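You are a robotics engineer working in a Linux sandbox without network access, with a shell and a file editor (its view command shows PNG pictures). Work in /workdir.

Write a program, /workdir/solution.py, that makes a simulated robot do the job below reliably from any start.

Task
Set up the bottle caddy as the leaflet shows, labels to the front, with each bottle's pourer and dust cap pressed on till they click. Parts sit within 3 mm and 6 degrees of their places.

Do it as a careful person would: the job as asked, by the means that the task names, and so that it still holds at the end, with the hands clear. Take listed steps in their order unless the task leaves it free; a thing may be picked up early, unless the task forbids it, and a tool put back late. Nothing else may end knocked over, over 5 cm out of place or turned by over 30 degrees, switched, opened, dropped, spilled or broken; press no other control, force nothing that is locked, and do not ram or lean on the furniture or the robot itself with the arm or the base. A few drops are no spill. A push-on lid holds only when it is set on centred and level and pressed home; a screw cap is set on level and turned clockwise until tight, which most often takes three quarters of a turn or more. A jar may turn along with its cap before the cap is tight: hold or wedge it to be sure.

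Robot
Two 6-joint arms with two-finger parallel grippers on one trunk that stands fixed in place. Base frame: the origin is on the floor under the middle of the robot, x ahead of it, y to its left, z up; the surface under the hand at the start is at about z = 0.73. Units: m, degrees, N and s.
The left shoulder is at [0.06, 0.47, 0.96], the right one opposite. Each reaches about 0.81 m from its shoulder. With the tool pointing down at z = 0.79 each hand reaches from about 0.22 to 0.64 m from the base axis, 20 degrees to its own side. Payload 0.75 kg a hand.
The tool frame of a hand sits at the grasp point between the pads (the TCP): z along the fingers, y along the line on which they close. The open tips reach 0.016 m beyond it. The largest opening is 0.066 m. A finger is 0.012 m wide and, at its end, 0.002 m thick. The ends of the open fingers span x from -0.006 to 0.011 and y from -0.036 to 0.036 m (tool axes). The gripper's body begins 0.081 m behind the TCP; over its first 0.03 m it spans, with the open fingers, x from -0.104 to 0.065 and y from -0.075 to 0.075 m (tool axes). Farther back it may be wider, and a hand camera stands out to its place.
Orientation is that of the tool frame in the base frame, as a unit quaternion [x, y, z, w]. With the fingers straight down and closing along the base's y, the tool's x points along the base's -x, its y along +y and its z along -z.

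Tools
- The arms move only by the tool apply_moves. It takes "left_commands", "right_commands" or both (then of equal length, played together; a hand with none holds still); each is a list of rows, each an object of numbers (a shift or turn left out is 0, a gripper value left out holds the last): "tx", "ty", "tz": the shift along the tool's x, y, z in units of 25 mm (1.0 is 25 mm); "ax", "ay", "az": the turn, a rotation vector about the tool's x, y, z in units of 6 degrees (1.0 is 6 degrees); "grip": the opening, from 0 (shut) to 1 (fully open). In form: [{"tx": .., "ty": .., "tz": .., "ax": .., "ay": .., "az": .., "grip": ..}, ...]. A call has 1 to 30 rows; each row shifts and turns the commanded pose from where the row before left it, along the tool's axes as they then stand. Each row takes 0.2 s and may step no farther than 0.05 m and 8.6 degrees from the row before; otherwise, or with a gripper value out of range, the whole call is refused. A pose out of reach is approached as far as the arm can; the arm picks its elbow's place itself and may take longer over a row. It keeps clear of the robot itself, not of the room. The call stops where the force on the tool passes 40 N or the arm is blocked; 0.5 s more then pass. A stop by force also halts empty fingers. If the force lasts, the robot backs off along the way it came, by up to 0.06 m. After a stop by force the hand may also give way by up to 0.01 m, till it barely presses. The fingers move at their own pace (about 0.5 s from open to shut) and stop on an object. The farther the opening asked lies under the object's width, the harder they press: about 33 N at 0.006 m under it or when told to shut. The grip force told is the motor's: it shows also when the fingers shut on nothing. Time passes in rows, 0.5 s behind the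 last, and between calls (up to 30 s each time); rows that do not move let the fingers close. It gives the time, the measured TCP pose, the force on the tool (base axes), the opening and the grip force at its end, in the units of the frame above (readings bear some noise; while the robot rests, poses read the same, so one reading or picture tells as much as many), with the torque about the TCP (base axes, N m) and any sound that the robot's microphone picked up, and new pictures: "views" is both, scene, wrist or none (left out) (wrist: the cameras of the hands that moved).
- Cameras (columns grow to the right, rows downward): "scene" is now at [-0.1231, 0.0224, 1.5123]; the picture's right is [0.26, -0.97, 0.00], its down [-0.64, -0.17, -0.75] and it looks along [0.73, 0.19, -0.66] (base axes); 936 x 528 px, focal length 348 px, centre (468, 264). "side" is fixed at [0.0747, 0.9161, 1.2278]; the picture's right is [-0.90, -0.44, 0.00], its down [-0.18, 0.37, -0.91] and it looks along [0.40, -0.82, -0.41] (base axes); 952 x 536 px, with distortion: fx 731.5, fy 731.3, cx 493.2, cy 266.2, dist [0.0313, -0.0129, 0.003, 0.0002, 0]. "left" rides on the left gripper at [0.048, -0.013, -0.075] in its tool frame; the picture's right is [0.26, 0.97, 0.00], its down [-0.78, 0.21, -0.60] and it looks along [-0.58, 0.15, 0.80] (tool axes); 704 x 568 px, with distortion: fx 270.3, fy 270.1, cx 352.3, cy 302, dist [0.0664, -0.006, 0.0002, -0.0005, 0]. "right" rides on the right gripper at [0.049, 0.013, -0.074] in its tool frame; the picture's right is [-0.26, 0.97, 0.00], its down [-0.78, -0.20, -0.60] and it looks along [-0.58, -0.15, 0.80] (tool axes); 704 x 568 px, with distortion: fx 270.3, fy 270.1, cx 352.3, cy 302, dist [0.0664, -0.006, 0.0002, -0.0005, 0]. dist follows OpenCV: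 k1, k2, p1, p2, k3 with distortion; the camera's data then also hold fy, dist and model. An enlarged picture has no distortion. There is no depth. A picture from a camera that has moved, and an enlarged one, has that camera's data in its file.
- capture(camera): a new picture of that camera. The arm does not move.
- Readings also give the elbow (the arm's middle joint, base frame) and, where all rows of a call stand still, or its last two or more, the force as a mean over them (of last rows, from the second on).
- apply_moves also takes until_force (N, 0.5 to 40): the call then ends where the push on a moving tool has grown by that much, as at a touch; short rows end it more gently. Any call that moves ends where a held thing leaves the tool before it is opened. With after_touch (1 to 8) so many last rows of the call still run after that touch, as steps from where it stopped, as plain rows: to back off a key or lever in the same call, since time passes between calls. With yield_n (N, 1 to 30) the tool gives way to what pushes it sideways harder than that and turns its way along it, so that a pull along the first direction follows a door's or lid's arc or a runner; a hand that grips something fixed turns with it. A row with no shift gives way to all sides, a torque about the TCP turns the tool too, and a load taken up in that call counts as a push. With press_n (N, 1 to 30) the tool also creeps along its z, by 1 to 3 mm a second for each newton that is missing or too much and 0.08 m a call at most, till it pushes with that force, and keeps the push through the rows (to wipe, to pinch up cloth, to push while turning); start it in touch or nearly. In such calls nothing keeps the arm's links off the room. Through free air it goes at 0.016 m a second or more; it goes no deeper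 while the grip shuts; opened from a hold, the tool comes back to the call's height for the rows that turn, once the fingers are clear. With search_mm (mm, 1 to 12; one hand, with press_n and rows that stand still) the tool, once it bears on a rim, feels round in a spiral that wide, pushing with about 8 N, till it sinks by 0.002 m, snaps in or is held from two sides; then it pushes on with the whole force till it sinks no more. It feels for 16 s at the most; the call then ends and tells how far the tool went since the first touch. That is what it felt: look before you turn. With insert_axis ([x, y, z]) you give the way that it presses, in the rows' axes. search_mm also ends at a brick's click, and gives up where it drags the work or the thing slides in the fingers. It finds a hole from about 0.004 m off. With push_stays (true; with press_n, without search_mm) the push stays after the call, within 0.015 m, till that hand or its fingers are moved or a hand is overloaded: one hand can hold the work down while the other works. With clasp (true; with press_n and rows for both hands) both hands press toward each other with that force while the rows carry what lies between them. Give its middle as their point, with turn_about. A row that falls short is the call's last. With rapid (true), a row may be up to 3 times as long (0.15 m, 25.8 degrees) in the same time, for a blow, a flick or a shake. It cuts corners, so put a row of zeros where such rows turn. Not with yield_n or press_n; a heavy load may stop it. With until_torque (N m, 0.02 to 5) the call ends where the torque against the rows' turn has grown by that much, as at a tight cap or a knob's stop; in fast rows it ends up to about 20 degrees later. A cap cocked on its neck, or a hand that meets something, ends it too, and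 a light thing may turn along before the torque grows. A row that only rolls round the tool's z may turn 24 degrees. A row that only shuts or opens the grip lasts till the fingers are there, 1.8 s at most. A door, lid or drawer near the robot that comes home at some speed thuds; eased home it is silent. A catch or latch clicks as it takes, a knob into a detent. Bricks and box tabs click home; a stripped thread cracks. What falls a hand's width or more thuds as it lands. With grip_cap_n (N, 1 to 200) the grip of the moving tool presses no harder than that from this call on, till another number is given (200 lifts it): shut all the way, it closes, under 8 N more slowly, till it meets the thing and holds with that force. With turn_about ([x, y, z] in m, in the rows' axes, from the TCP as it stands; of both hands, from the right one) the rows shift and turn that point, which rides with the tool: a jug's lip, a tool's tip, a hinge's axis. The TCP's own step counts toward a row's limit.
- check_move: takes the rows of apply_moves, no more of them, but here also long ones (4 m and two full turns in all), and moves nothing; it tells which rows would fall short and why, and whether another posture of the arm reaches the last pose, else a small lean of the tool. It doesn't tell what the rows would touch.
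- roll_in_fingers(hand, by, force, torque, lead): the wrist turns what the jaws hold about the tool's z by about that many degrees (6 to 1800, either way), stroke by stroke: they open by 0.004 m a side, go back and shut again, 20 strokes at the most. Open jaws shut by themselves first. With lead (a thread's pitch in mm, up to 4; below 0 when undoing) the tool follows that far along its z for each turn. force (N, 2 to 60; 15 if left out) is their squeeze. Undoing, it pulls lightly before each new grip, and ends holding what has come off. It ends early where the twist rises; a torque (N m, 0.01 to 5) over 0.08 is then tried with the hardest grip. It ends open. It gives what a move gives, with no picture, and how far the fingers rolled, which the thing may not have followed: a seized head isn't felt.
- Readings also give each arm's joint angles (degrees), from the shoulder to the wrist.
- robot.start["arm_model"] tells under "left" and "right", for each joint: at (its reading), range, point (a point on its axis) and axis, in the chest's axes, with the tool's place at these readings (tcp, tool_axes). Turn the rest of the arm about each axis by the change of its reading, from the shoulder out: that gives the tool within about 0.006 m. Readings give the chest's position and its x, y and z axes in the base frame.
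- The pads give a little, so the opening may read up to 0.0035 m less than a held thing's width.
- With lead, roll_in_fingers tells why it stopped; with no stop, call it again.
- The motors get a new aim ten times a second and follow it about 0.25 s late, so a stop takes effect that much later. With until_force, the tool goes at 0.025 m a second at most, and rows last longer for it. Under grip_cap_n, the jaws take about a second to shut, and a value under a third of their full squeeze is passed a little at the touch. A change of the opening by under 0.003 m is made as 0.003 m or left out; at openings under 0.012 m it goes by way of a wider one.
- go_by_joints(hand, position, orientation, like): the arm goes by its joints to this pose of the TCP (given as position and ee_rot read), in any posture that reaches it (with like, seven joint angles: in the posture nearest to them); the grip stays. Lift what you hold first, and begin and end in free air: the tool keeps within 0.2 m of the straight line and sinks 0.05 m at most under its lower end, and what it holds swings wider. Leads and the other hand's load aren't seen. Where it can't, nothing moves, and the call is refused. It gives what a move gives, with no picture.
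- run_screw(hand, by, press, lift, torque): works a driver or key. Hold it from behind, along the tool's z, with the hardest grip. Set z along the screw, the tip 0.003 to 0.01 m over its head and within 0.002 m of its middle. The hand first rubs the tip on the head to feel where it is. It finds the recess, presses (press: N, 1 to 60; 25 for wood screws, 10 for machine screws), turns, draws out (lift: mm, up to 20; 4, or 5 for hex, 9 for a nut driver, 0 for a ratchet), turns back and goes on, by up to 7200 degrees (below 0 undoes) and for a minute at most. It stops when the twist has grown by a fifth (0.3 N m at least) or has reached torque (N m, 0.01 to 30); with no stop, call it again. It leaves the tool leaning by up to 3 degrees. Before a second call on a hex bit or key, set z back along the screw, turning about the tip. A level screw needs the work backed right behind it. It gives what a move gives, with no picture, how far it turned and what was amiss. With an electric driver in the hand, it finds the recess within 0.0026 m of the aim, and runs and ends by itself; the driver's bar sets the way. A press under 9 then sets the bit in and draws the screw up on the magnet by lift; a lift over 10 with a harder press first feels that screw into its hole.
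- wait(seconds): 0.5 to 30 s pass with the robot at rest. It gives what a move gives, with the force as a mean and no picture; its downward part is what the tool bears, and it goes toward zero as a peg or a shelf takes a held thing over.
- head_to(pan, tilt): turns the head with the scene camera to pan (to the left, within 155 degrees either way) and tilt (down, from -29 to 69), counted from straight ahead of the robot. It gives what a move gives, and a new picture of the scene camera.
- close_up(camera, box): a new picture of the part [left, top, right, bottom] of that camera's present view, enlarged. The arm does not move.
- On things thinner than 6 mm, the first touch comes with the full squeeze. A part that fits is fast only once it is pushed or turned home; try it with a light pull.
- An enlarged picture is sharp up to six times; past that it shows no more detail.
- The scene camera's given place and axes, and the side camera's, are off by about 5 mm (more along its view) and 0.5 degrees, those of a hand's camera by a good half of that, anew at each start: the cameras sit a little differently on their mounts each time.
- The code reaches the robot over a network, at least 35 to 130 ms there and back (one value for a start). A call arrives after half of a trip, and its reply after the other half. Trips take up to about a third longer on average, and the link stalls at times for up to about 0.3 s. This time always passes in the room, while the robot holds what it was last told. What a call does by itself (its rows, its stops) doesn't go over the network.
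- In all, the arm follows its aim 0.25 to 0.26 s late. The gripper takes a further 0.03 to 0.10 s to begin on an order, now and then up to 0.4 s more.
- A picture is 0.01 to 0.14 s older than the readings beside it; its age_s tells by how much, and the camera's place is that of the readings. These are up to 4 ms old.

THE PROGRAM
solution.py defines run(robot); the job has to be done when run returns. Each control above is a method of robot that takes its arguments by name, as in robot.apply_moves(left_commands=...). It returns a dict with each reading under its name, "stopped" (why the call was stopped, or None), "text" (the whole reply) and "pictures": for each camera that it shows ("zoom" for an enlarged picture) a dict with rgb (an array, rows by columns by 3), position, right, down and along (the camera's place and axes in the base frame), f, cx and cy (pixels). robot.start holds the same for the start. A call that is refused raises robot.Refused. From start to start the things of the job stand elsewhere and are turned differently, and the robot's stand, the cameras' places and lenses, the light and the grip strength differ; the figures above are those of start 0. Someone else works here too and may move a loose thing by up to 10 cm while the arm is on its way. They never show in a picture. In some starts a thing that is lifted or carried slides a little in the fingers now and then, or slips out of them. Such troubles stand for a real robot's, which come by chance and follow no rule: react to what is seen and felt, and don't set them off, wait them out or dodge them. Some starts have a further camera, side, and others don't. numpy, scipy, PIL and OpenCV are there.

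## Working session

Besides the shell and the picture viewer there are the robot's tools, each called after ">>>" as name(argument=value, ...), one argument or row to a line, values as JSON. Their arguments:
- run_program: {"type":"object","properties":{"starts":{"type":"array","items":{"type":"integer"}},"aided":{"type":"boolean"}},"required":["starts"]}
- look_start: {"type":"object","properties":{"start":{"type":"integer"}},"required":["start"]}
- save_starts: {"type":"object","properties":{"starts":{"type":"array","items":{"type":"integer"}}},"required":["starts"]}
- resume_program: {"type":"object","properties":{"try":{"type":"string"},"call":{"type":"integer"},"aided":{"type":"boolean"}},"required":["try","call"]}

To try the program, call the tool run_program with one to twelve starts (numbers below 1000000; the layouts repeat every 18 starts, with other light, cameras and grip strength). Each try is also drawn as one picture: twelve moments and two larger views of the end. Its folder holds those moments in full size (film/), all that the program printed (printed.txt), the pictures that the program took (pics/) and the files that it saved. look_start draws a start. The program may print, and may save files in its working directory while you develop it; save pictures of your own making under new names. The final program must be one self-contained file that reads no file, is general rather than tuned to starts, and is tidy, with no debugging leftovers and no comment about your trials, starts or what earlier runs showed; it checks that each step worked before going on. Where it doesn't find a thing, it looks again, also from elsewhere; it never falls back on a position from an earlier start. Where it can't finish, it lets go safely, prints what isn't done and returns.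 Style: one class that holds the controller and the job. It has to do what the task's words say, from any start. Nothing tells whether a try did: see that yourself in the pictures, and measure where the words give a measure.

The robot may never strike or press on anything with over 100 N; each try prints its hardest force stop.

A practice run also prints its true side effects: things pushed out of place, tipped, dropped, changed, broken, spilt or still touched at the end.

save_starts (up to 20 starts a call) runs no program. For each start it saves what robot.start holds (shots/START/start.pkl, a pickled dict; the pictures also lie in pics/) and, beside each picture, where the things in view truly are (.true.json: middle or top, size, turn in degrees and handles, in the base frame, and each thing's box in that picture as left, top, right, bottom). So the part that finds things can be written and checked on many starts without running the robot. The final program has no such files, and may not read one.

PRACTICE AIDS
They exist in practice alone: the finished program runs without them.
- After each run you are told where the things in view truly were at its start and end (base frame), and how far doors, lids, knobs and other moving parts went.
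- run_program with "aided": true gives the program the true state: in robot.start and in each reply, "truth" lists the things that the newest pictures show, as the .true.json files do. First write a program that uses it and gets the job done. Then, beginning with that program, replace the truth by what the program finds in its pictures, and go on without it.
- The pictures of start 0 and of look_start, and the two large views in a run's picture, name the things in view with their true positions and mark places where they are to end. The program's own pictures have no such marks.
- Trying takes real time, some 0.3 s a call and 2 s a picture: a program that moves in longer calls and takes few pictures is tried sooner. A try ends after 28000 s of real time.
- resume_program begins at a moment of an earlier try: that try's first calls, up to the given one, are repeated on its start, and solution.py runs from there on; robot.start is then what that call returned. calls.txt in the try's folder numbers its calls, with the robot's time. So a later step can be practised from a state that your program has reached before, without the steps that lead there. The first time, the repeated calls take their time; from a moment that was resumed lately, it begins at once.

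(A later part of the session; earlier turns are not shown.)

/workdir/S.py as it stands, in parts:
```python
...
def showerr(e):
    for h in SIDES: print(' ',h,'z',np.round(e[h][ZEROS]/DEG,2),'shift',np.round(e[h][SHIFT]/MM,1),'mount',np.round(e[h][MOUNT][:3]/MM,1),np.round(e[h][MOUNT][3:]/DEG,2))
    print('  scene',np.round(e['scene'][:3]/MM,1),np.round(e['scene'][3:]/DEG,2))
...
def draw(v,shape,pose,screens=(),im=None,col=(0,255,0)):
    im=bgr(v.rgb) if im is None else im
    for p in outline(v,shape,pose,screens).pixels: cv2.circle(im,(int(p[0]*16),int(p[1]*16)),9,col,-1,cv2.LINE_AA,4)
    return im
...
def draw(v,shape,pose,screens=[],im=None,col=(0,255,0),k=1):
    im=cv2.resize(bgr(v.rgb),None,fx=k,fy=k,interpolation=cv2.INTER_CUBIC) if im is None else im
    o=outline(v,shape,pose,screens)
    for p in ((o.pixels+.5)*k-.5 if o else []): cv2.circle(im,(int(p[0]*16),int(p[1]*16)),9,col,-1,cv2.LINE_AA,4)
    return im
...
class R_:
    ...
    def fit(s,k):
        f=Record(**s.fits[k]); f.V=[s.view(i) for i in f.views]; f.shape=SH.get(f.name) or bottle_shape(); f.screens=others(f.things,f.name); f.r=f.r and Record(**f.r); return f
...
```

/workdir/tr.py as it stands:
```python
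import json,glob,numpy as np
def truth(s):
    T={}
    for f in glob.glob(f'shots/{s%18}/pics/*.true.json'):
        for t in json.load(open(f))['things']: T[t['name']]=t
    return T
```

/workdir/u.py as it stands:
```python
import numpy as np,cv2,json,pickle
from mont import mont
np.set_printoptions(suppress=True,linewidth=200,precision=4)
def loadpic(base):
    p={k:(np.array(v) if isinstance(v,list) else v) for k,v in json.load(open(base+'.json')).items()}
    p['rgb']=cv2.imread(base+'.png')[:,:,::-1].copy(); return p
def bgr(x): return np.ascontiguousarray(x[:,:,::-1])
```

```bash
cd /workdir && cat exp/p2.py; sed -n 1,400p runs/012_start22/log.txt | awk '$2>740' | cut -c1-170 | head -150
```

```text
from S import *
import time
V,T,e,P,log=load(8); j=CaddyJob(Record(start=pickle.load(open('shots/0/start.pkl','rb'))))
for l in (8,4):
    T=pickle.load(open(RUNS[l]+'/data.pkl','rb'))['T']; j.span=[0,0]
    for t in j.things: j.note(t,truepose(T,t.name))
    t0=time.time(); print([t.name for t in j.shut_in()],time.time()-t0, j.next_part().name)
    for b in j.steps[0]:
        t0=time.time(); leg=next(transfers(b.shape,b.pose,[j.seat(b)],j.obstacles(b))); print(leg.hand,leg.stop[:3,3],len(ways_down(leg.hand,leg.held,[leg.stop],np.zeros(6),j.obstacles(b))),time.time()-t0)
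        for side in spokes(4):
            pt=carry(b.pose,.065*EZ)+.023*side; t0=time.time()
            print('  ',side.round(),[(round(m,2),h,(q/DEG).round()) for h in SIDES for m,h,q in vantages(j.cameras[h],pt,side,.19,j.solids(b),j.obstacles()+UNEXPLORED[:1])],round(time.time()-t0,1))
 400   741   at [0.5 -0.3 -3.8] push 22.00 F [6.5 -3.4 21.4] gap 27.40
 401   742   >> heard snap
 401   742   at [-0.3 0.1 -4.8] push 24.00 F [6.8 -4.6 20.9] gap 27.40
 402   743   at [-0.3 -0.1 -4.5] push 26.00 F [-12.2 9.0 0.6] gap 27.40
 406   748  fit#413 inspect red bottle [-0.3 -0.1 -0.0 0.0 0.0 -0.1] m 0.64 t 0.70 s 0.71 true-fit [-3.6 1.8 0.6] yaw -1 tilt 0
 406   748  fit#414 inspect red pourer [-0.4 -0.2 0.1 0.0 -0.0 -0.5] m 0.74 t 0.89 s 1.00 true-fit [-3.2 2.0 0.5] yaw 0 tilt 0
 410   753 pick yellow pourer
 415   763  fit#429 pick yellow pourer [-1.1 -1.2 -0.0 0.0 -0.0 0.9] m 0.67 t 0.87 s 0.87 true-fit [-5.0 2.2 2.2] yaw -0 tilt 0
 416   767  settle 1 [0.9 -0.8 -0.4] [-0.1 -0.2 0.1] tilt 36 q3 60
 423   774  settle 7 [0.0 -0.0 0.8] [0.5 -0.1 -0.3] tilt 36 q3 59
 424   775  shut 27.40 33.00
 426   779  fit#430 check_hold yellow pourer [0.2 0.1 0.1 -0.3 -0.5 0.2] m 0.66 t 0.85 s 0.78 true-fit [-3.4 1.7 2.1] yaw -0 tilt 1
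 426   779  fit#431 check_hold yellow pourer [-0.5 1.0 1.0 -0.7 -0.8 4.8] m 0.75 t 0.85 s 0.78 true-fit [-2.6 0.6 1.2] yaw -0 tilt 1
 426   779 insert left
 429   784  fit#432 check_hold yellow pourer [-0.0 -0.1 -0.3 -0.0 -0.5 0.2] m 0.68 t 0.81 s 0.78 true-fit [-1.9 1.5 0.3] yaw -0 tilt 2
 429   784  fit#433 check_hold yellow pourer [0.0 -0.2 -0.3 -0.1 -0.8 1.3] m 0.68 t 0.81 s 0.80 true-fit [-1.8 1.5 0.3] yaw -0 tilt 2
 429   784  fit#434 line_up yellow bottle [-0.3 0.6 -0.1 0.0 0.0 -0.4] m 0.67 t 0.22 s 0.97 true-fit [-4.3 1.4 0.8] yaw 1 tilt 0
 433   789  settle 4 [0.5 0.2 -2.0] [-0.2 0.0 0.4] tilt 34 q3 87
 437   793  settle 4 [0.2 -0.2 -0.4] [-0.6 -0.0 0.3] tilt 34 q3 87
 437   793  enter left
 438   795   at [1.0 0.2 11.5] F [1.4 -1.5 4.9] gap 27.40
 439   797   at [0.9 -0.2 2.7] F [1.0 -0.5 6.2] gap 27.40
 439   797  press left
 440   798   at [-0.5 0.2 -0.9] push 12.00 F [1.8 -3.9 10.6] gap 27.40
 441   799   at [-0.2 0.6 -0.8] push 14.00 F [4.6 -5.4 13.5] gap 27.40
 442   800   at [-0.4 0.7 -1.0] push 16.00 F [5.2 -5.7 15.6] gap 27.40
 443   801   >> heard snap
 443   801   at [-0.9 0.7 -2.0] push 18.00 F [-1.4 1.7 13.7] gap 27.40
 444   802   at [-0.6 0.6 -1.8] push 20.00 F [5.7 -6.8 5.8] gap 27.40
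 448   807  fit#435 inspect yellow bottle [0.4 0.2 -0.2 0.0 0.0 0.4] m 0.70 t 0.28 s 0.71 true-fit [-3.7 1.2 1.0] yaw 0 tilt 0
 448   807  fit#436 inspect yellow pourer [-0.6 -0.1 0.4 0.0 -0.0 0.9] m 0.76 t 0.83 s 0.89 true-fit [-3.1 1.2 0.6] yaw 0 tilt 0
 452   812 pick green cap
 457   825  fit#451 pick green cap [-1.4 1.3 0.3 0.0 0.0 0.3] m 0.74 t 0.96 s 1.00 true-fit [-4.8 0.7 0.5] yaw 0 tilt 90
 457   825  fit#452 pick green cap [-1.4 1.3 -0.5 -0.0 -0.0 0.1] m 0.52 t 0.96 s 1.00 true-fit [-4.8 0.6 1.3] yaw -0 tilt 90
 458   827  settle 1 [0.1 -0.2 -0.5] [0.1 -0.0 -0.2] tilt -9 q3 51
 468   837  settle 10 [1.0 0.6 -0.2] [-0.1 -0.4 -0.0] tilt -9 q3 51
 469   838  shut 14.00 33.10
 471   841  fit#453 check_hold green cap [-0.4 0.3 -0.1 0.2 0.2 0.1] m 0.92 t 0.96 s 0.64 true-fit [-5.0 1.4 1.2] yaw 0 tilt 89
 471   841  fit#454 check_hold green cap [-0.5 0.3 -0.2 1.3 0.1 0.1] m 0.92 t 0.96 s 0.63 true-fit [-4.9 1.4 1.3] yaw -0 tilt 89
 471   841 set_down right
 475   850  fit#455 check_hold green cap [0.4 -0.2 -0.3 0.2 -0.9 0.2] m 0.66 t 0.97 s 0.63 true-fit [-4.3 1.8 2.9] yaw 0 tilt 91
 475   850  fit#456 check_hold green cap [0.4 -0.1 -0.6 2.5 -0.1 0.1] m 0.62 t 0.97 s 0.65 true-fit [-4.3 1.9 2.9] yaw -0 tilt 91
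 477   852  settle 2 [1.2 1.0 -1.0] [-0.3 -0.2 0.2] tilt -10 q3 80
 480   856  settle 3 [-0.5 -1.0 1.2] [-0.9 0.4 0.4] tilt -10 q3 80
 485   861  fit#457 set_down green cap [-3.5 -1.9 -1.3 0.0 -0.0 -0.2] m 0.70 t 0.98 s 1.00 true-fit [-4.5 1.9 0.8] yaw 0 tilt 90
 485   861  fit#458 set_down green cap [-3.6 -2.1 -0.6 -0.0 0.0 -0.5] m 0.56 t 0.98 s 1.00 true-fit [-4.3 2.0 0.1] yaw -0 tilt 90
 489   867 pick green cap
 494   879  fit#473 pick green cap [0.5 -0.2 -1.0 0.0 -0.0 0.4] m 0.74 t 0.98 s 1.00 true-fit [-4.9 2.0 1.8] yaw 0 tilt 90
 494   879  fit#474 pick green cap [0.3 -0.3 -0.3 -0.0 0.0 -0.1] m 0.58 t 0.98 s 1.00 true-fit [-4.8 2.2 1.1] yaw -0 tilt 90
 495   881  settle 1 [0.9 0.1 -0.1] [-0.1 -0.0 0.2] tilt -36 q3 67
 498   884  settle 3 [-0.6 -0.2 -0.1] [-0.3 0.2 -0.1] tilt -36 q3 67
 499   885  shut 13.70 33.10
 501   888  fit#475 check_hold green cap [-0.0 -0.2 -0.9 0.0 0.1 -0.1] m 0.94 t 0.96 s 0.53 true-fit [-3.9 1.5 2.9] yaw -0 tilt 90
 501   888  fit#476 check_hold green cap [-0.1 -0.2 -1.4 -0.5 0.4 -0.1] m 0.96 t 0.96 s 0.49 true-fit [-3.7 1.6 3.5] yaw -0 tilt 90
 501   888 insert left
 505   901  fit#477 check_hold green cap [-0.4 -0.9 0.4 0.1 0.1 0.2] m 0.54 t 0.95 s 0.73 true-fit [-1.6 2.6 -0.9] yaw 0 tilt 1
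 505   901  fit#478 check_hold green cap [-0.4 -0.9 -0.2 5.8 -2.5 -5.4] m 0.39 t 0.96 s 0.77 true-fit [-1.0 3.9 -0.2] yaw 0 tilt 1
 505   901  fit#479 line_up green pourer [-0.9 -0.8 0.2 -0.0 -0.0 3.1] m 0.52 t 0.87 s 0.86 true-fit [-3.0 2.0 0.5] yaw 0 tilt 0
 506   902  settle 1 [0.4 0.7 -2.1] [-0.1 0.1 0.1] tilt 54 q3 71
 513   909  settle 7 [0.2 -0.2 -2.0] [-0.3 0.3 0.3] tilt 54 q3 71
 513   909  enter left
 514   911   at [0.1 -0.0 6.9] F [1.3 0.7 4.8] gap 13.70
 515   912   at [0.5 -0.1 3.6] F [0.3 0.5 5.1] gap 13.70
 515   912  press left
 516   914   at [0.1 0.6 -2.2] push 12.00 F [2.4 -0.8 10.0] gap 13.70
 517   914   at [0.3 0.6 -2.3] push 14.00 F [1.1 -0.1 9.9] gap 13.70
 518   915   at [0.3 0.6 -2.3] push 16.00 F [2.5 -0.4 12.9] gap 13.70
 519   916   at [0.3 0.5 -2.4] push 18.00 F [3.1 0.1 16.0] gap 13.70
 520   917   at [0.2 0.5 -2.5] push 20.00 F [3.3 0.5 16.5] gap 13.70
 521   918   >> heard snap
 521   918   at [-0.4 0.2 -3.5] push 22.00 F [4.6 0.5 19.7] gap 13.70
 522   920   at [-0.3 0.5 -3.2] push 24.00 F [-12.4 0.8 1.5] gap 13.70
 526   923  fit#480 inspect green pourer [0.2 0.9 0.5 -0.0 -0.0 -1.5] m 0.73 t 0.84 s 0.52 true-fit [-2.2 1.1 -0.0] yaw 0 tilt 0
 526   923  fit#481 inspect green cap [-0.5 -0.6 -0.4 -0.0 -0.0 4.8] m 0.74 t 0.96 s 1.00 true-fit [-1.8 1.7 -0.6] yaw 0 tilt 0
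 531   931 pick red cap
 535   939  fit#496 pick red cap [-0.3 -0.1 -0.3 0.0 -0.0 7.8] m 0.88 t 0.98 s 1.00 true-fit [-4.7 1.1 1.2] yaw -0 tilt 0
 536   941  settle 1 [0.0 -0.2 0.6] [-0.0 -0.2 0.2] tilt 0 q3 74
 537   942  settle 1 [-0.3 -0.2 -0.6] [0.0 0.0 0.1] tilt 0 q3 73
 538   943  shut 13.40 33.00
 540   946  fit#497 check_hold red cap [0.4 0.0 -0.2 0.2 -0.5 -0.0] m 0.89 t 0.96 s 0.44 true-fit [-4.5 1.2 1.0] yaw -0 tilt 0
 540   946  fit#498 check_hold red cap [0.2 -0.0 0.6 0.7 -1.4 -1.1] m 0.89 t 0.96 s 0.43 true-fit [-4.1 1.4 0.2] yaw -0 tilt 0
 540   946 set_down right
 543   951  fit#499 check_hold red cap [0.2 -0.3 -0.2 -0.0 -0.2 -0.1] m 0.74 t 0.96 s 0.44 true-fit [-4.5 1.1 2.9] yaw -0 tilt 1
 543   951  fit#500 check_hold red cap [0.2 -0.4 0.2 0.4 -0.4 -1.7] m 0.80 t 0.96 s 0.44 true-fit [-4.4 1.3 2.5] yaw -0 tilt 1
 544   953  settle 1 [0.1 2.0 -1.2] [0.3 0.0 -0.1] tilt -1 q3 68
 546   956  settle 2 [-0.7 0.9 -0.5] [-0.1 0.2 0.3] tilt -1 q3 67
 551   960  fit#501 set_down red cap [-0.5 0.2 -0.8 0.0 -0.0 -3.8] m 0.78 t 0.97 s 1.00 true-fit [-4.5 1.8 0.8] yaw -0 tilt 0
 555   967 pick red cap
 559   976  fit#516 pick red cap [-0.0 0.3 -0.7 -0.0 -0.0 -6.3] m 0.80 t 0.98 s 1.00 true-fit [-4.5 1.6 1.6] yaw -0 tilt 0
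 561   979  settle 2 [-0.5 0.7 -2.4] [-0.3 0.3 0.3] tilt 0 q3 70
 565   983  settle 4 [-0.2 0.1 -3.9] [-0.4 0.2 0.4] tilt 0 q3 70
 566   984  shut 12.90 33.20
 568   987  fit#517 check_hold red cap [-0.3 0.2 -0.8 -0.3 -0.1 -0.0] m 0.87 t 0.93 s 0.35 true-fit [-3.8 1.5 2.3] yaw -0 tilt 0
 568   987  fit#518 check_hold red cap [-0.6 0.6 0.5 -2.4 -1.3 -1.4] m 0.84 t 0.92 s 0.36 true-fit [-3.3 0.7 1.0] yaw -0 tilt 0
 568   987 insert left
 572   994  fit#519 check_hold red cap [0.0 -0.0 0.0 -0.3 -0.3 0.0] m 0.64 t 0.94 s 0.42 true-fit [-2.7 1.4 0.0] yaw -0 tilt 0
 572   994  fit#520 check_hold red cap [-0.5 0.1 1.4 -1.4 -2.1 -1.4] m 0.77 t 0.94 s 0.46 true-fit [-1.9 1.1 -1.4] yaw -0 tilt 0
 572   994  fit#521 line_up red pourer [0.0 -0.1 0.1 0.0 -0.0 -1.4] m 0.73 t 0.88 s 0.92 true-fit [-3.2 2.1 0.4] yaw 0 tilt 0
 573   996  settle 1 [-0.2 0.9 -1.0] [-0.1 0.1 0.1] tilt -3 q3 47
 575   999  settle 2 [0.1 0.5 -0.3] [-0.1 0.0 0.2] tilt -3 q3 48
 575   999  enter left
 576  1000   at [-0.1 0.5 5.5] F [3.4 -1.2 5.2] gap 12.90
 577  1002   at [1.1 0.1 2.6] F [5.0 -3.8 9.5] gap 12.90
 577  1002  press left
 578  1003   at [-0.5 0.2 -0.7] push 12.00 F [14.9 -10.6 16.3] gap 12.90
 579  1004   at [-1.0 0.4 -0.7] push 14.00 F [-10.7 7.1 9.9] gap 12.90
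 580  1005   at [-0.7 0.3 -0.7] push 16.00 F [4.8 -4.0 17.9] gap 12.90
 581  1006   >> heard snap
 581  1006   at [-0.3 0.2 -1.3] push 18.00 F [7.5 -4.9 18.5] gap 12.90
 582  1007   at [-0.8 0.3 -1.4] push 20.00 F [-5.4 2.9 2.5] gap 12.90
 586  1010  fit#522 inspect red pourer [0.0 -0.0 0.3 0.0 -0.0 -1.5] m 0.76 t 0.93 s 0.56 true-fit [-3.2 2.1 0.2] yaw 0 tilt 0
 586  1010  fit#523 inspect red cap [-0.7 0.0 -0.1 0.0 -0.0 -1.7] m 0.70 t 0.96 s 1.00 true-fit [-2.6 2.1 -0.7] yaw 0 tilt 0
 590  1016 pick yellow cap
 594  1025  fit#538 pick yellow cap [-0.2 0.7 0.2 -0.0 -0.0 -14.0] m 0.85 t 0.98 s 1.00 true-fit [-5.3 0.7 -0.0] yaw -0 tilt 0
 596  1028  settle 2 [0.4 0.3 -2.1] [-0.1 -0.2 -0.1] tilt 54 q3 60
 597  1029  settle 1 [0.1 0.1 -1.5] [-0.3 -0.1 0.1] tilt 54 q3 60
 598  1030  shut 14.00 33.20
 600  1032  fit#539 check_hold yellow cap [0.3 0.3 0.2 -0.2 0.0 0.3] m 0.85 t 0.96 s 0.60 true-fit [-5.4 -0.1 -0.6] yaw -0 tilt 0
 600  1032  fit#540 check_hold yellow cap [0.3 0.3 0.3 -0.4 0.1 0.9] m 0.84 t 0.96 s 0.60 true-fit [-5.4 -0.1 -0.7] yaw -0 tilt 0
 600  1032 insert right
 603  1039  fit#541 check_hold yellow cap [0.1 -0.1 0.1 -0.1 0.0 0.1] m 0.87 t 0.95 s 0.61 true-fit [-2.5 0.9 -0.0] yaw -0 tilt 0
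 603  1039  fit#542 check_hold yellow cap [-0.0 -0.3 0.2 -0.3 0.1 1.9] m 0.85 t 0.95 s 0.61 true-fit [-2.4 1.0 -0.1] yaw -0 tilt 0
 603  1039  fit#543 line_up yellow pourer [-0.0 0.4 0.3 -0.0 -0.0 1.5] m 0.73 t 0.85 s 0.60 true-fit [-3.1 0.8 0.3] yaw 0 tilt 0
 605  1042  settle 2 [0.5 0.2 -0.9] [0.1 0.4 -0.0] tilt 54 q3 38
 614  1051  settle 9 [0.5 -0.0 -4.1] [0.1 0.7 -0.2] tilt 54 q3 39
 614  1051  enter right
 615  1053   at [0.9 1.2 5.3] F [3.8 4.1 5.4] gap 14.00
 616  1054   at [1.4 1.6 1.7] F [2.1 4.0 4.8] gap 14.00
 616  1054  press right
 617  1055   at [-0.8 -0.7 -1.5] push 12.00 F [-11.7 -14.1 8.0] gap 14.00
 618  1056   at [-0.8 -0.5 -1.5] push 14.00 F [-5.6 -6.7 9.4] gap 14.00
 619  1057   at [-0.7 -0.3 -1.6] push 16.00 F [-11.8 -16.4 11.8] gap 14.00
 620  1058   at [-0.4 -0.2 -1.8] push 18.00 F [-2.8 -4.9 17.7] gap 14.00
 621  1059   at [-0.3 0.3 -1.6] push 20.00 F [-13.7 -16.8 15.4] gap 14.00
 622  1060   at [-0.3 0.4 -1.8] push 22.00 F [-5.5 -6.3 18.3] gap 14.00
 623  1061   >> heard snap
 623  1061   at [-0.2 -0.0 -2.9] push 24.00 F [11.9 13.5 24.9] gap 14.00
 624  1062   at [-0.6 -0.4 -2.5] push 26.00 F [6.2 6.8 4.0] gap 14.00
 628  1066  fit#544 inspect yellow pourer [-0.0 0.4 0.4 -0.0 -0.0 1.2] m 0.65 t 0.84 s 0.52 true-fit [-3.0 1.4 -0.1] yaw 0 tilt 0
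 628  1066  fit#545 inspect yellow cap [-0.5 -0.4 -0.4 -0.0 -0.0 0.0] m 0.88 t 0.93 s 1.00 true-fit [-2.5 1.8 -0.8] yaw -0 tilt 0
 633  1074 pick small measure
 637  1082  fit#560 pick small measure [0.8 0.2 0.2 -0.0 -0.0 0.1] m 0.81 t 0.92 s 1.00 true-fit [-5.0 1.7 -1.2] yaw -0 tilt 0
 639  1085  settle 2 [-0.3 0.4 -2.6] [-0.1 -0.0 0.0] tilt 18 q3 66
 640  1086  settle 1 [-0.1 0.5 -2.1] [-0.2 -0.1 0.0] tilt 18 q3 67
 641  1087  shut 27.70 32.40
 643  1090  fit#561 check_hold small measure [0.1 -0.0 0.2 -0.1 -0.3 0.0] m 0.83 t 0.50 s 0.70 true-fit [-4.7 1.6 -1.3] yaw -0 tilt 0
 643  1090  fit#562 check_hold small measure [0.9 -0.5 -0.1 -0.5 -1.0 0.2] m 0.80 t 0.50 s 0.70 true-fit [-5.3 1.9 -1.0] yaw -0 tilt 0
 643  1090 insert left
 647  1098  fit#563 check_hold small measure [-0.0 -0.1 -0.1 -0.3 -0.2 -0.0] m 0.86 t 0.72 s 0.70 true-fit [-4.5 1.7 0.9] yaw -0 tilt 0
 647  1098  fit#564 check_hold small measure [0.6 -1.3 -0.8 -1.3 -0.6 -0.7] m 0.89 t 0.72 s 0.68 true-fit [-5.1 2.6 1.6] yaw -0 tilt 0
```

```bash
cd /workdir && awk '$2>1097' runs/012_start22/log.txt | cut -c1-150 | grep -v check_hold | head -60; echo ....; grep -n "pick\|insert\|enter\|SETB\| at \|settle" runs/012_start22/log.txt | grep -v "fit#" | sed -n 1,85p | cut -c1-120
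```

```text
 647  1098  fit#565 line_up caddy [0.0 0.6 -0.0 -0.0 -0.0 -0.1] m 0.75 t 0.95 s 0.43 true-fit [-4.1 0.3 0.7] yaw 0 tilt 0
 647  1098  fit#566 line_up caddy [0.2 -0.2 -0.2 0.0 -0.0 -0.1] m 0.61 t 0.95 s 0.43 true-fit [-4.2 1.2 0.9] yaw -180 tilt 0
 648  1100  settle 1 [-0.2 0.3 -2.1] [0.0 -0.1 0.1] tilt 17 q3 53
 653  1104  settle 5 [0.2 0.1 -3.3] [0.2 -0.3 -0.4] tilt 17 q3 53
 653  1104  enter left
 654  1106   at [1.1 -1.3 6.1] F [-3.0 2.6 8.3] gap 27.70
 655  1107   at [1.1 -1.3 5.8] F [-1.3 -0.3 9.0] gap 27.70
 655  1107   !! SETBACK the small measure sticks above its seat
 655  1107 back_off
 661  1121 insert left
 665  1134  fit#582 line_up caddy [-0.1 0.1 0.1 -0.0 -0.0 0.0] m 0.71 t 0.95 s 0.55 true-fit [-4.0 0.2 0.7] yaw 0 tilt 0
 665  1134  fit#583 line_up caddy [0.1 -0.8 -0.1 0.0 -0.0 0.0] m 0.60 t 0.96 s 0.48 true-fit [-4.1 1.1 0.9] yaw -180 tilt 0
 667  1137  settle 2 [-0.0 0.5 -0.5] [-0.3 -0.2 0.0] tilt 17 q3 53
 674  1144  settle 7 [-0.4 -0.1 -2.9] [-0.3 -0.3 -0.3] tilt 17 q3 54
 674  1144  enter left
 675  1146   at [0.7 -1.0 3.1] F [-1.5 2.3 4.4] gap 27.70
 676  1147   at [0.8 -0.6 0.4] F [-3.0 2.4 4.8] gap 27.70
 677  1148   at [1.2 -1.3 -0.6] F [-3.5 2.6 6.5] gap 27.70
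 681  1152  fit#584 inspect caddy [0.1 -0.2 0.3 -0.0 -0.0 -0.0] m 0.70 t 0.93 s 0.50 true-fit [-4.1 0.5 0.4] yaw 0 tilt 0
 681  1152  fit#585 inspect caddy [0.3 -0.8 0.0 0.0 -0.0 0.0] m 0.60 t 0.95 s 0.37 true-fit [-4.3 1.1 0.6] yaw -180 tilt 0
 681  1152  fit#586 inspect small measure [-0.2 -0.1 0.4 -0.0 -0.0 0.1] m 0.75 t 0.93 s 0.94 true-fit [-3.2 0.8 -0.5] yaw -0 tilt 0
 686  1160 pick large measure
 690  1169  fit#601 pick large measure [0.4 -0.0 -0.3 0.0 -0.0 3.4] m 0.77 t 0.58 s 1.00 true-fit [-3.5 1.0 1.7] yaw -0 tilt 0
 692  1172  settle 2 [0.2 0.4 -0.0] [-0.0 0.1 -0.3] tilt 45 q3 85
 697  1177  settle 5 [-0.3 -0.4 1.3] [-0.4 0.1 -0.7] tilt 45 q3 85
 698  1178  shut 33.90 33.40
 700  1181 insert right
 704  1191  fit#606 line_up caddy [-0.0 0.0 0.3 -0.0 0.0 -0.1] m 0.61 t 0.96 s 0.57 true-fit [-4.1 0.4 0.1] yaw 0 tilt 0
 704  1191  fit#607 line_up caddy [-0.1 -0.6 0.0 0.0 -0.0 0.0] m 0.59 t 0.97 s 0.50 true-fit [-4.0 1.1 0.4] yaw -180 tilt 0
 709  1197  settle 5 [-0.5 0.1 -6.0] [0.3 0.6 -0.6] tilt 45 q3 53
 713  1201  settle 4 [0.2 0.1 -3.8] [0.1 0.1 -0.0] tilt 45 q3 53
 713  1201  enter right
 714  1203   at [-0.5 -0.4 5.8] F [-13.7 -13.3 5.9] gap 33.90
 715  1204   at [-0.2 0.1 4.1] F [-13.5 -12.3 6.9] gap 33.90
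 719  1207  fit#608 inspect caddy [-0.1 0.7 -0.0 0.0 -0.0 0.1] m 0.64 t 0.97 s 0.49 true-fit [-4.0 -0.3 0.1] yaw 0 tilt 0
 719  1207  fit#609 inspect caddy [-0.2 -0.8 -0.1 0.0 -0.0 0.1] m 0.60 t 0.97 s 0.50 true-fit [-3.9 1.2 0.2] yaw -180 tilt 0
 719  1207  fit#610 inspect large measure [-0.6 -0.3 -0.3 0.0 -0.0 0.2] m 0.74 t 0.83 s 0.92 true-fit [-4.4 1.6 0.3] yaw -0 tilt 0
....
16: 116   308 pick large measure
18: 121   322  settle 1 [0.9 0.2 0.9] [0.1 -0.1 0.2] tilt 36 q3 58
19: 124   325  settle 3 [0.5 -0.5 1.9] [0.2 0.3 0.3] tilt 36 q3 57
26: 132   340  settle 1 [-0.4 -1.2 0.7] [-0.2 0.1 -0.0] tilt 35 q3 65
27: 133   341  settle 1 [-0.9 -0.0 -0.8] [0.2 0.4 0.1] tilt 35 q3 65
29: 139   345  !! SETBACK the large measure isn't where it was
32: 146   356 pick yellow bottle
34: 152   366  settle 2 [-0.7 -0.9 -1.5] [0.3 0.3 0.0] tilt -0 q3 104
35: 155   369  settle 3 [-0.2 -0.3 -0.1] [0.3 0.3 -0.2] tilt -0 q3 104
39: 158   373 insert left
44: 163   382  settle 2 [-0.1 -0.1 -1.1] [-0.1 0.3 0.2] tilt -1 q3 35
45: 168   387  settle 5 [0.2 -0.0 -4.3] [0.1 0.1 0.3] tilt -1 q3 38
46: 168   387  enter left
47: 169   389   at [-0.0 0.5 15.5] F [3.8 -3.2 2.1] gap 26.90
48: 170   391   at [-0.1 0.3 -0.3] F [2.9 -1.4 3.9] gap 26.90
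49: 171   392   at [0.6 -0.0 -0.4] F [9.2 -7.4 9.5] gap 26.90
53: 179   402 pick red bottle
55: 184   413  settle 1 [0.2 -0.5 -0.6] [0.0 -0.2 0.2] tilt -0 q3 124
56: 187   416  settle 3 [-0.1 0.2 -2.1] [0.1 -0.1 0.1] tilt -0 q3 125
60: 190   420 insert left
65: 196   431  settle 2 [-0.9 -0.2 -1.8] [-0.2 0.1 0.1] tilt -3 q3 59
66: 206   441  settle 10 [0.7 -0.4 -3.9] [-0.0 0.0 0.2] tilt -3 q3 59
67: 206   441  enter left
68: 207   443   at [2.0 -1.0 21.3] F [9.4 -4.1 12.4] gap 26.00
69: 208   444   at [-0.2 0.4 25.9] F [3.1 -1.8 -10.9] gap 26.00
70: 209   446   at [2.5 -0.9 21.4] F [1.4 0.9 7.0] gap 26.00
71: 210   448   at [0.8 -0.3 26.1] F [1.9 -1.2 -12.1] gap 26.00
72: 211   450   at [1.5 0.1 21.1] F [7.2 -4.6 1.4] gap 26.00
73: 212   451   at [-0.5 1.4 25.8] F [1.7 -2.3 -11.4] gap 26.00
74: 213   453   at [1.1 1.5 21.0] F [10.8 -4.6 14.4] gap 26.00
75: 214   454   at [-0.4 -0.6 28.1] F [6.2 -3.2 -8.7] gap 26.00
76: 215   456   at [0.7 -1.8 21.6] F [3.8 -1.4 9.9] gap 26.00
77: 216   458   at [-0.8 -1.4 27.4] F [3.1 -0.3 -10.5] gap 26.00
78: 217   460   at [4.8 -1.3 21.0] F [4.7 -2.7 10.7] gap 26.00
79: 218   461   at [4.2 0.1 28.3] F [2.1 -0.2 -9.4] gap 26.00
80: 219   463   at [3.5 0.9 21.2] F [20.3 -13.1 -1.9] gap 26.00
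81: 220   464   at [1.7 2.8 30.0] F [-1.0 0.4 -9.8] gap 26.00
82: 221   466   at [0.8 3.7 20.8] F [19.4 -9.9 1.8] gap 26.00
83: 222   468   at [6.5 3.9 19.6] F [-1.8 5.2 19.2] gap 26.30
84: 222   468   !! SETBACK the red bottle sticks above its seat
86: 228   480 insert left
91: 236   495  settle 4 [-0.6 0.1 -4.6] [0.1 0.1 0.0] tilt 0 q3 61
92: 246   504  settle 10 [-0.3 1.3 -4.8] [0.3 -0.1 0.0] tilt 0 q3 61
93: 246   504  enter left
94: 247   506   at [1.6 -1.2 21.3] F [3.8 -1.8 4.5] gap 26.00
95: 248   508   at [0.5 -1.4 32.1] F [13.4 -9.4 -5.5] gap 26.00
96: 249   510   at [1.4 -0.7 20.9] F [-7.1 5.9 2.7] gap 26.00
97: 250   512   at [4.3 1.0 4.3] F [-1.1 1.0 3.3] gap 26.00
101: 258   521 pick green bottle
103: 263   530  settle 1 [-0.4 -0.5 0.9] [0.1 -0.4 0.4] tilt 0 q3 69
104: 266   533  settle 3 [-0.1 0.3 -0.9] [0.4 -0.2 -0.4] tilt 0 q3 69
108: 269   538 insert left
113: 273   544  settle 1 [-0.2 0.3 -0.1] [0.1 0.1 0.0] tilt -0 q3 71
114: 274   546  settle 1 [-0.2 0.3 -0.0] [0.1 0.1 0.1] tilt -0 q3 72
115: 274   546  enter left
116: 275   548   at [0.1 0.7 14.6] F [1.0 -1.0 2.9] gap 26.90
117: 276   550   at [0.7 0.2 -0.3] F [5.2 -0.4 9.6] gap 26.90
118: 277   551   at [1.1 0.2 -0.4] F [6.3 -2.6 10.7] gap 26.90
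122: 285   560 pick green pourer
124: 293   575  settle 4 [-0.2 0.7 -3.2] [-0.1 -0.1 0.3] tilt 9 q3 54
125: 295   577  settle 2 [0.6 -0.3 -2.3] [-0.4 -0.1 0.3] tilt 9 q3 54
132: 303   591  settle 2 [-0.1 0.0 1.5] [-0.3 -0.2 0.4] tilt 9 q3 81
133: 305   593  settle 2 [0.7 -0.1 -0.1] [-0.3 -0.2 0.2] tilt 9 q3 81
135: 314   606 pick green pourer
137: 320   619  settle 2 [-0.2 -0.2 -0.3] [-0.0 -0.0 0.4] tilt -0 q3 69
138: 321   620  settle 1 [0.2 0.3 0.2] [0.1 0.0 0.2] tilt -0 q3 69
142: 324   626 insert left
146: 329   635  settle 2 [0.2 -0.1 -1.6] [-0.3 -0.1 0.3] tilt 0 q3 70
147: 330   636  settle 1 [-0.1 0.1 -0.4] [-0.2 -0.0 0.4] tilt 0 q3 71
148: 330   636  enter left
149: 331   638   at [0.2 -0.0 12.8] F [1.3 -1.1 5.1] gap 27.40
150: 332   640   at [0.2 -0.2 2.1] F [1.5 -1.0 5.8] gap 27.40
152: 333   641   at [-0.2 0.2 -1.0] push 12.00 F [10.5 -5.1 12.4] gap 27.40
153: 334   642   at [-0.4 0.4 -1.0] push 14.00 F [-7.8 3.8 7.4] gap 27.40
154: 335   643   at [-0.3 0.3 -1.2] push 16.00 F [8.6 -4.3 15.9] gap 27.40
156: 336   644   at [-0.4 0.4 -2.0] push 18.00 F [-4.3 1.4 10.3] gap 27.40
157: 337   645   at [-0.4 0.3 -1.9] push 20.00 F [-7.3 3.2 0.5] gap 27.40
160: 345   654 pick red pourer
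162: 351   668  settle 2 [-0.6 0.4 -2.3] [-0.3 0.1 0.0] tilt 27 q3 60
163: 353   670  settle 2 [-0.0 0.4 -1.1] [-0.2 -0.1 0.0] tilt 27 q3 60
170: 360   684  settle 1 [-0.9 0.3 -0.2] [0.1 0.2 0.1] tilt 26 q3 61
171: 361   685  settle 1 [-1.0 -0.0 -0.6] [-0.0 0.2 -0.0] tilt 26 q3 61
173: 371   699 pick red pourer
175: 377   710  settle 2 [-0.6 -1.0 -0.4] [-0.3 0.2 0.5] tilt 0 q3 102
176: 383   716  settle 6 [0.4 -0.6 -2.9] [-0.2 -0.2 0.2] tilt 0 q3 102
```

```bash
cd /workdir && cat exp/p1.py
```

```text
from S import *
import sys,time
def spots_for(obst):
    c=grid(np.arange(.27,.46,.03),np.arange(-.3,.31,.03),[TABLE])
    room=np.min([(np.c_[c+.01*EZ,np.ones(len(c))]@o.planes.T).max(1) for o in obst],axis=0)
    out=[]
    for w in [(.3,0),(.38,0),(.3,.12),(.3,-.12),(.4,.12),(.4,-.12),(.33,.26),(.33,-.26)]:
        k=np.argmin(np.hypot(*(c[:,:2]-w).T)+2*np.maximum(.08-room,0)+9*(room<.05)); out.append(k)
    return c[np.unique(out)]
for l in range(int(sys.argv[1]),18,2):
    T=pickle.load(open(RUNS[l]+'/data.pkl','rb'))['T']; TP={n:truepose(T,n) for n in NAMES}; s=f'{l}:'; t=time.time()
    for n in [c+' '+k for k in('bottle','pourer','cap') for c in (('yellow','red','green') if (k=='bottle')==(l%12!=0) else ('green','red','yellow'))]+['large measure','small measure']:
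        c,k=n.split(); sh=SH[n]
        goal={'bottle':lambda:TP['caddy']@frame(np.array(SQUARE_POCKETS[COL[c]])*MM),'pourer':lambda:TP[c+' bottle']@frame(.11*EZ),'cap':lambda:TP[c+' pourer']@frame(.053*EZ),'measure':lambda:TP['caddy']@frame(np.array(ROUND_POCKETS[c][0])*MM)}[k]()
        s+=' |'+c[0]+k[0]
        for _ in range(4):
            ob=others(TP,n); leg=None
            for i,leg in enumerate(transfers(sh,TP[n],[goal],spots_for(ob),ob+FIXTURES)):
                hold=inverse(leg.leave)@leg.stop; balls=np.vstack([hand_balls(sh.grasp.width),np.c_[carry(hold,sh.corners),np.zeros(len(sh.corners))]])
                a,b=[joints_for(leg.hand,shifted(p,hover_height(sh)*EZ)) for p in(leg.take,leg.leave)]
                if find_route(leg.hand,a,b,balls,ob+FIXTURES,hold[:3,2] if k=='bottle' else None) is not None: break
            if leg is None: s+=' NONE'; break
            s+=f' {leg.hand[0].upper()}{leg.tilt/DEG:.0f}({leg.cost:.0f})'+(f'#{i}' if i else ''); TP[n]=leg.stop
            if leg.final: break
        TP[n]=goal
    print(s,round(time.time()-t))
```

```bash
cd /workdir && sed -n '36,43p;50,52p;57,64p;87,90p;98,100p;105,112p;119,121p' runs/012_start22/log.txt | cut -c1-170; cat > /tmp/a.py <<'E'
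from S import *
r=R_('012_start22'); showerr(r.errors)
ks=[k for k,f in enumerate(r.fits) if f['why']=='check_hold' and f['name']=='red bottle']; print(ks)
f=r.fit(ks[2]); g=r.fit(ks[2]+2); ims=[]
for v in f.V:
    im=draw(v,f.shape,f.r.pose,f.screens); draw(v,g.shape,g.r.pose,g.screens,im=im,col=(255,255,0)); ims.append(cv2.resize((255*(im/255)**.7).astype(np.uint8),(900,int(900*im.shape[0]/im.shape[1]))))
cv2.imwrite('v/a.png',np.vstack(ims))
E
./py /tmp/a.py
```

```text
 156   370  shut 26.90 33.10
 158   373  fit#257 check_hold yellow bottle [-0.5 -0.1 -0.0 -0.0 0.2 0.4] m 0.63 t 0.94 s 0.91 true-fit [-2.3 1.6 -0.6] yaw -0 tilt 1
 158   373  fit#258 check_hold yellow bottle [-0.4 -0.2 -0.1 -0.1 0.1 0.3] m 0.64 t 0.94 s 0.91 true-fit [-2.3 1.7 -0.5] yaw -0 tilt 1
 158   373 insert left
 161   379  fit#259 check_hold yellow bottle [1.0 -2.0 -0.2 -0.8 -0.4 -0.3] m 0.65 t 0.61 s 0.91 true-fit [-3.0 1.4 0.2] yaw -0 tilt 1
 161   379  fit#260 check_hold yellow bottle [1.2 -2.8 -0.6 -1.0 -0.4 -0.9] m 0.60 t 0.61 s 0.91 true-fit [-3.2 1.9 0.6] yaw 0 tilt 1
 161   379  fit#261 line_up caddy [0.2 0.2 -0.3 0.0 -0.0 0.1] m 0.72 t 0.98 s 0.92 true-fit [-4.6 0.4 0.1] yaw 0 tilt 0
 161   379  fit#262 line_up caddy [0.1 -1.6 -0.2 0.0 -0.0 0.2] m 0.59 t 0.98 s 0.92 true-fit [-4.5 2.2 0.0] yaw -180 tilt 0
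 175   396  fit#263 inspect caddy [0.1 -0.1 -0.1 0.0 -0.0 -0.0] m 0.71 t 0.98 s 0.91 true-fit [-4.6 0.5 0.2] yaw 0 tilt 0
 175   396  fit#264 inspect caddy [0.0 -1.8 -0.2 0.0 -0.0 0.0] m 0.57 t 0.98 s 0.91 true-fit [-4.6 2.2 0.3] yaw -180 tilt 0
 175   396  fit#265 inspect yellow bottle [-0.3 -0.0 -0.1 0.0 0.0 -0.3] m 0.62 t 0.61 s 0.97 true-fit [-3.9 2.5 0.3] yaw 1 tilt 0
 188   417  shut 26.00 33.30
 190   420  fit#281 check_hold red bottle [-0.2 0.9 -0.3 0.4 0.1 -0.4] m 0.54 t 0.94 s 0.88 true-fit [-2.8 1.2 0.5] yaw 1 tilt 1
 190   420  fit#282 check_hold red bottle [1.4 -9.8 -4.8 -2.9 -0.4 3.4] m 0.60 t 0.92 s 0.89 true-fit [-3.7 8.1 5.1] yaw -3 tilt 1
 190   420 insert left
 194   428  fit#283 check_hold red bottle [1.0 0.2 -0.0 0.0 -0.3 -0.4] m 0.44 t 0.74 s 0.86 true-fit [-8.3 -2.9 4.8] yaw -2 tilt 4
 194   428  fit#284 check_hold red bottle [-1.5 -1.3 -1.0 -1.5 1.8 -0.9] m 0.43 t 0.75 s 0.86 true-fit [-8.4 -3.1 5.8] yaw -2 tilt 4
 194   428  fit#285 line_up caddy [0.4 0.1 -0.2 -0.0 -0.0 -0.0] m 0.65 t 0.98 s 0.81 true-fit [-5.1 0.4 0.3] yaw 0 tilt 0
 194   428  fit#286 line_up caddy [0.4 0.1 -0.1 -0.0 -0.0 -0.0] m 0.49 t 0.98 s 0.78 true-fit [-5.0 0.4 0.3] yaw -180 tilt 0
 232   489  fit#300 check_hold red bottle [-3.1 -2.1 0.3 -0.8 1.3 0.3] m 0.43 t 0.76 s 0.89 true-fit [-9.2 -1.4 5.7] yaw -3 tilt 6
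 232   489  fit#301 check_hold red bottle [-5.1 -4.1 0.7 -2.1 2.7 -0.7] m 0.50 t 0.76 s 0.88 true-fit [-8.8 -0.9 5.4] yaw -2 tilt 6
 232   489  fit#302 line_up caddy [-0.1 0.4 -0.1 -0.0 -0.0 0.0] m 0.69 t 0.97 s 0.80 true-fit [-5.0 0.1 0.4] yaw 0 tilt 0
 232   489  fit#303 line_up caddy [-0.2 -1.2 0.0 0.0 -0.0 0.0] m 0.59 t 0.97 s 0.80 true-fit [-4.9 1.6 0.3] yaw -180 tilt 0
 254   515  fit#304 inspect caddy [0.2 -0.3 -0.1 -0.0 -0.0 -0.0] m 0.70 t 0.98 s 0.82 true-fit [-5.2 0.4 0.5] yaw 0 tilt 0
 254   515  fit#305 inspect caddy [0.2 -0.4 -0.1 -0.0 -0.0 0.0] m 0.53 t 0.98 s 0.76 true-fit [-5.1 0.5 0.5] yaw -180 tilt 0
 254   515  fit#306 inspect red bottle [-0.5 0.5 -0.2 0.0 0.0 0.8] m 0.55 t 0.76 s 0.97 true-fit [-4.1 0.9 0.7] yaw -1 tilt 0
 267   534  shut 26.90 33.20
 269   538  fit#322 check_hold green bottle [-0.7 0.1 0.3 -0.0 0.2 0.3] m 0.65 t 0.94 s 0.92 true-fit [-2.8 0.9 -0.8] yaw 0 tilt 1
 269   538  fit#323 check_hold green bottle [-0.5 0.1 0.6 -0.1 -0.0 0.4] m 0.66 t 0.94 s 0.92 true-fit [-2.7 0.9 -1.2] yaw 0 tilt 1
 269   538 insert left
 272   543  fit#324 check_hold green bottle [0.4 -0.1 -0.2 -0.0 -0.1 0.5] m 0.67 t 0.64 s 0.92 true-fit [-3.0 1.0 0.6] yaw -1 tilt 0
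 272   543  fit#325 check_hold green bottle [0.3 -0.2 -0.4 -0.0 0.1 0.4] m 0.66 t 0.65 s 0.92 true-fit [-3.1 1.0 0.8] yaw -1 tilt 0
 272   543  fit#326 line_up caddy [-0.1 -1.2 0.2 0.0 -0.0 0.1] m 0.73 t 0.98 s 0.72 true-fit [-5.1 1.6 0.3] yaw 0 tilt 0
 272   543  fit#327 line_up caddy [-0.1 -0.9 -0.1 0.0 -0.0 0.1] m 0.65 t 0.98 s 0.66 true-fit [-5.1 1.3 0.6] yaw -180 tilt 0
 281   554  fit#328 inspect caddy [-0.0 0.7 -0.4 -0.0 -0.0 -0.0] m 0.74 t 0.98 s 0.65 true-fit [-5.0 0.9 0.7] yaw 0 tilt 0
 281   554  fit#329 inspect caddy [-0.2 0.3 -0.1 -0.0 -0.0 -0.0] m 0.65 t 0.98 s 0.66 true-fit [-4.9 1.3 0.4] yaw -180 tilt 0
 281   554  fit#330 inspect green bottle [-0.1 0.2 0.0 0.0 -0.0 0.2] m 0.67 t 0.60 s 0.97 true-fit [-4.1 0.8 0.7] yaw -1 tilt 0
  left z [ 0.99 -0.41 -0.37 -2.76  1.43 -5.  ] shift [ 4.9 -0.2 -4.2] mount [ 2.5  1.8 -0.7] [-0.14 -0.09 -0.08]
  right z [ 0.23 -0.4  -0.32 -0.49  0.95  1.17] shift [ 4.9 -1.8 -5.6] mount [-2.5 -4.2  1.6] [ 0.2  -0.11  0.04]
  scene [-6.1  1.7 -3.1] [-0.03 -0.66 -0.25]
[281, 282, 283, 284, 300, 301]
```

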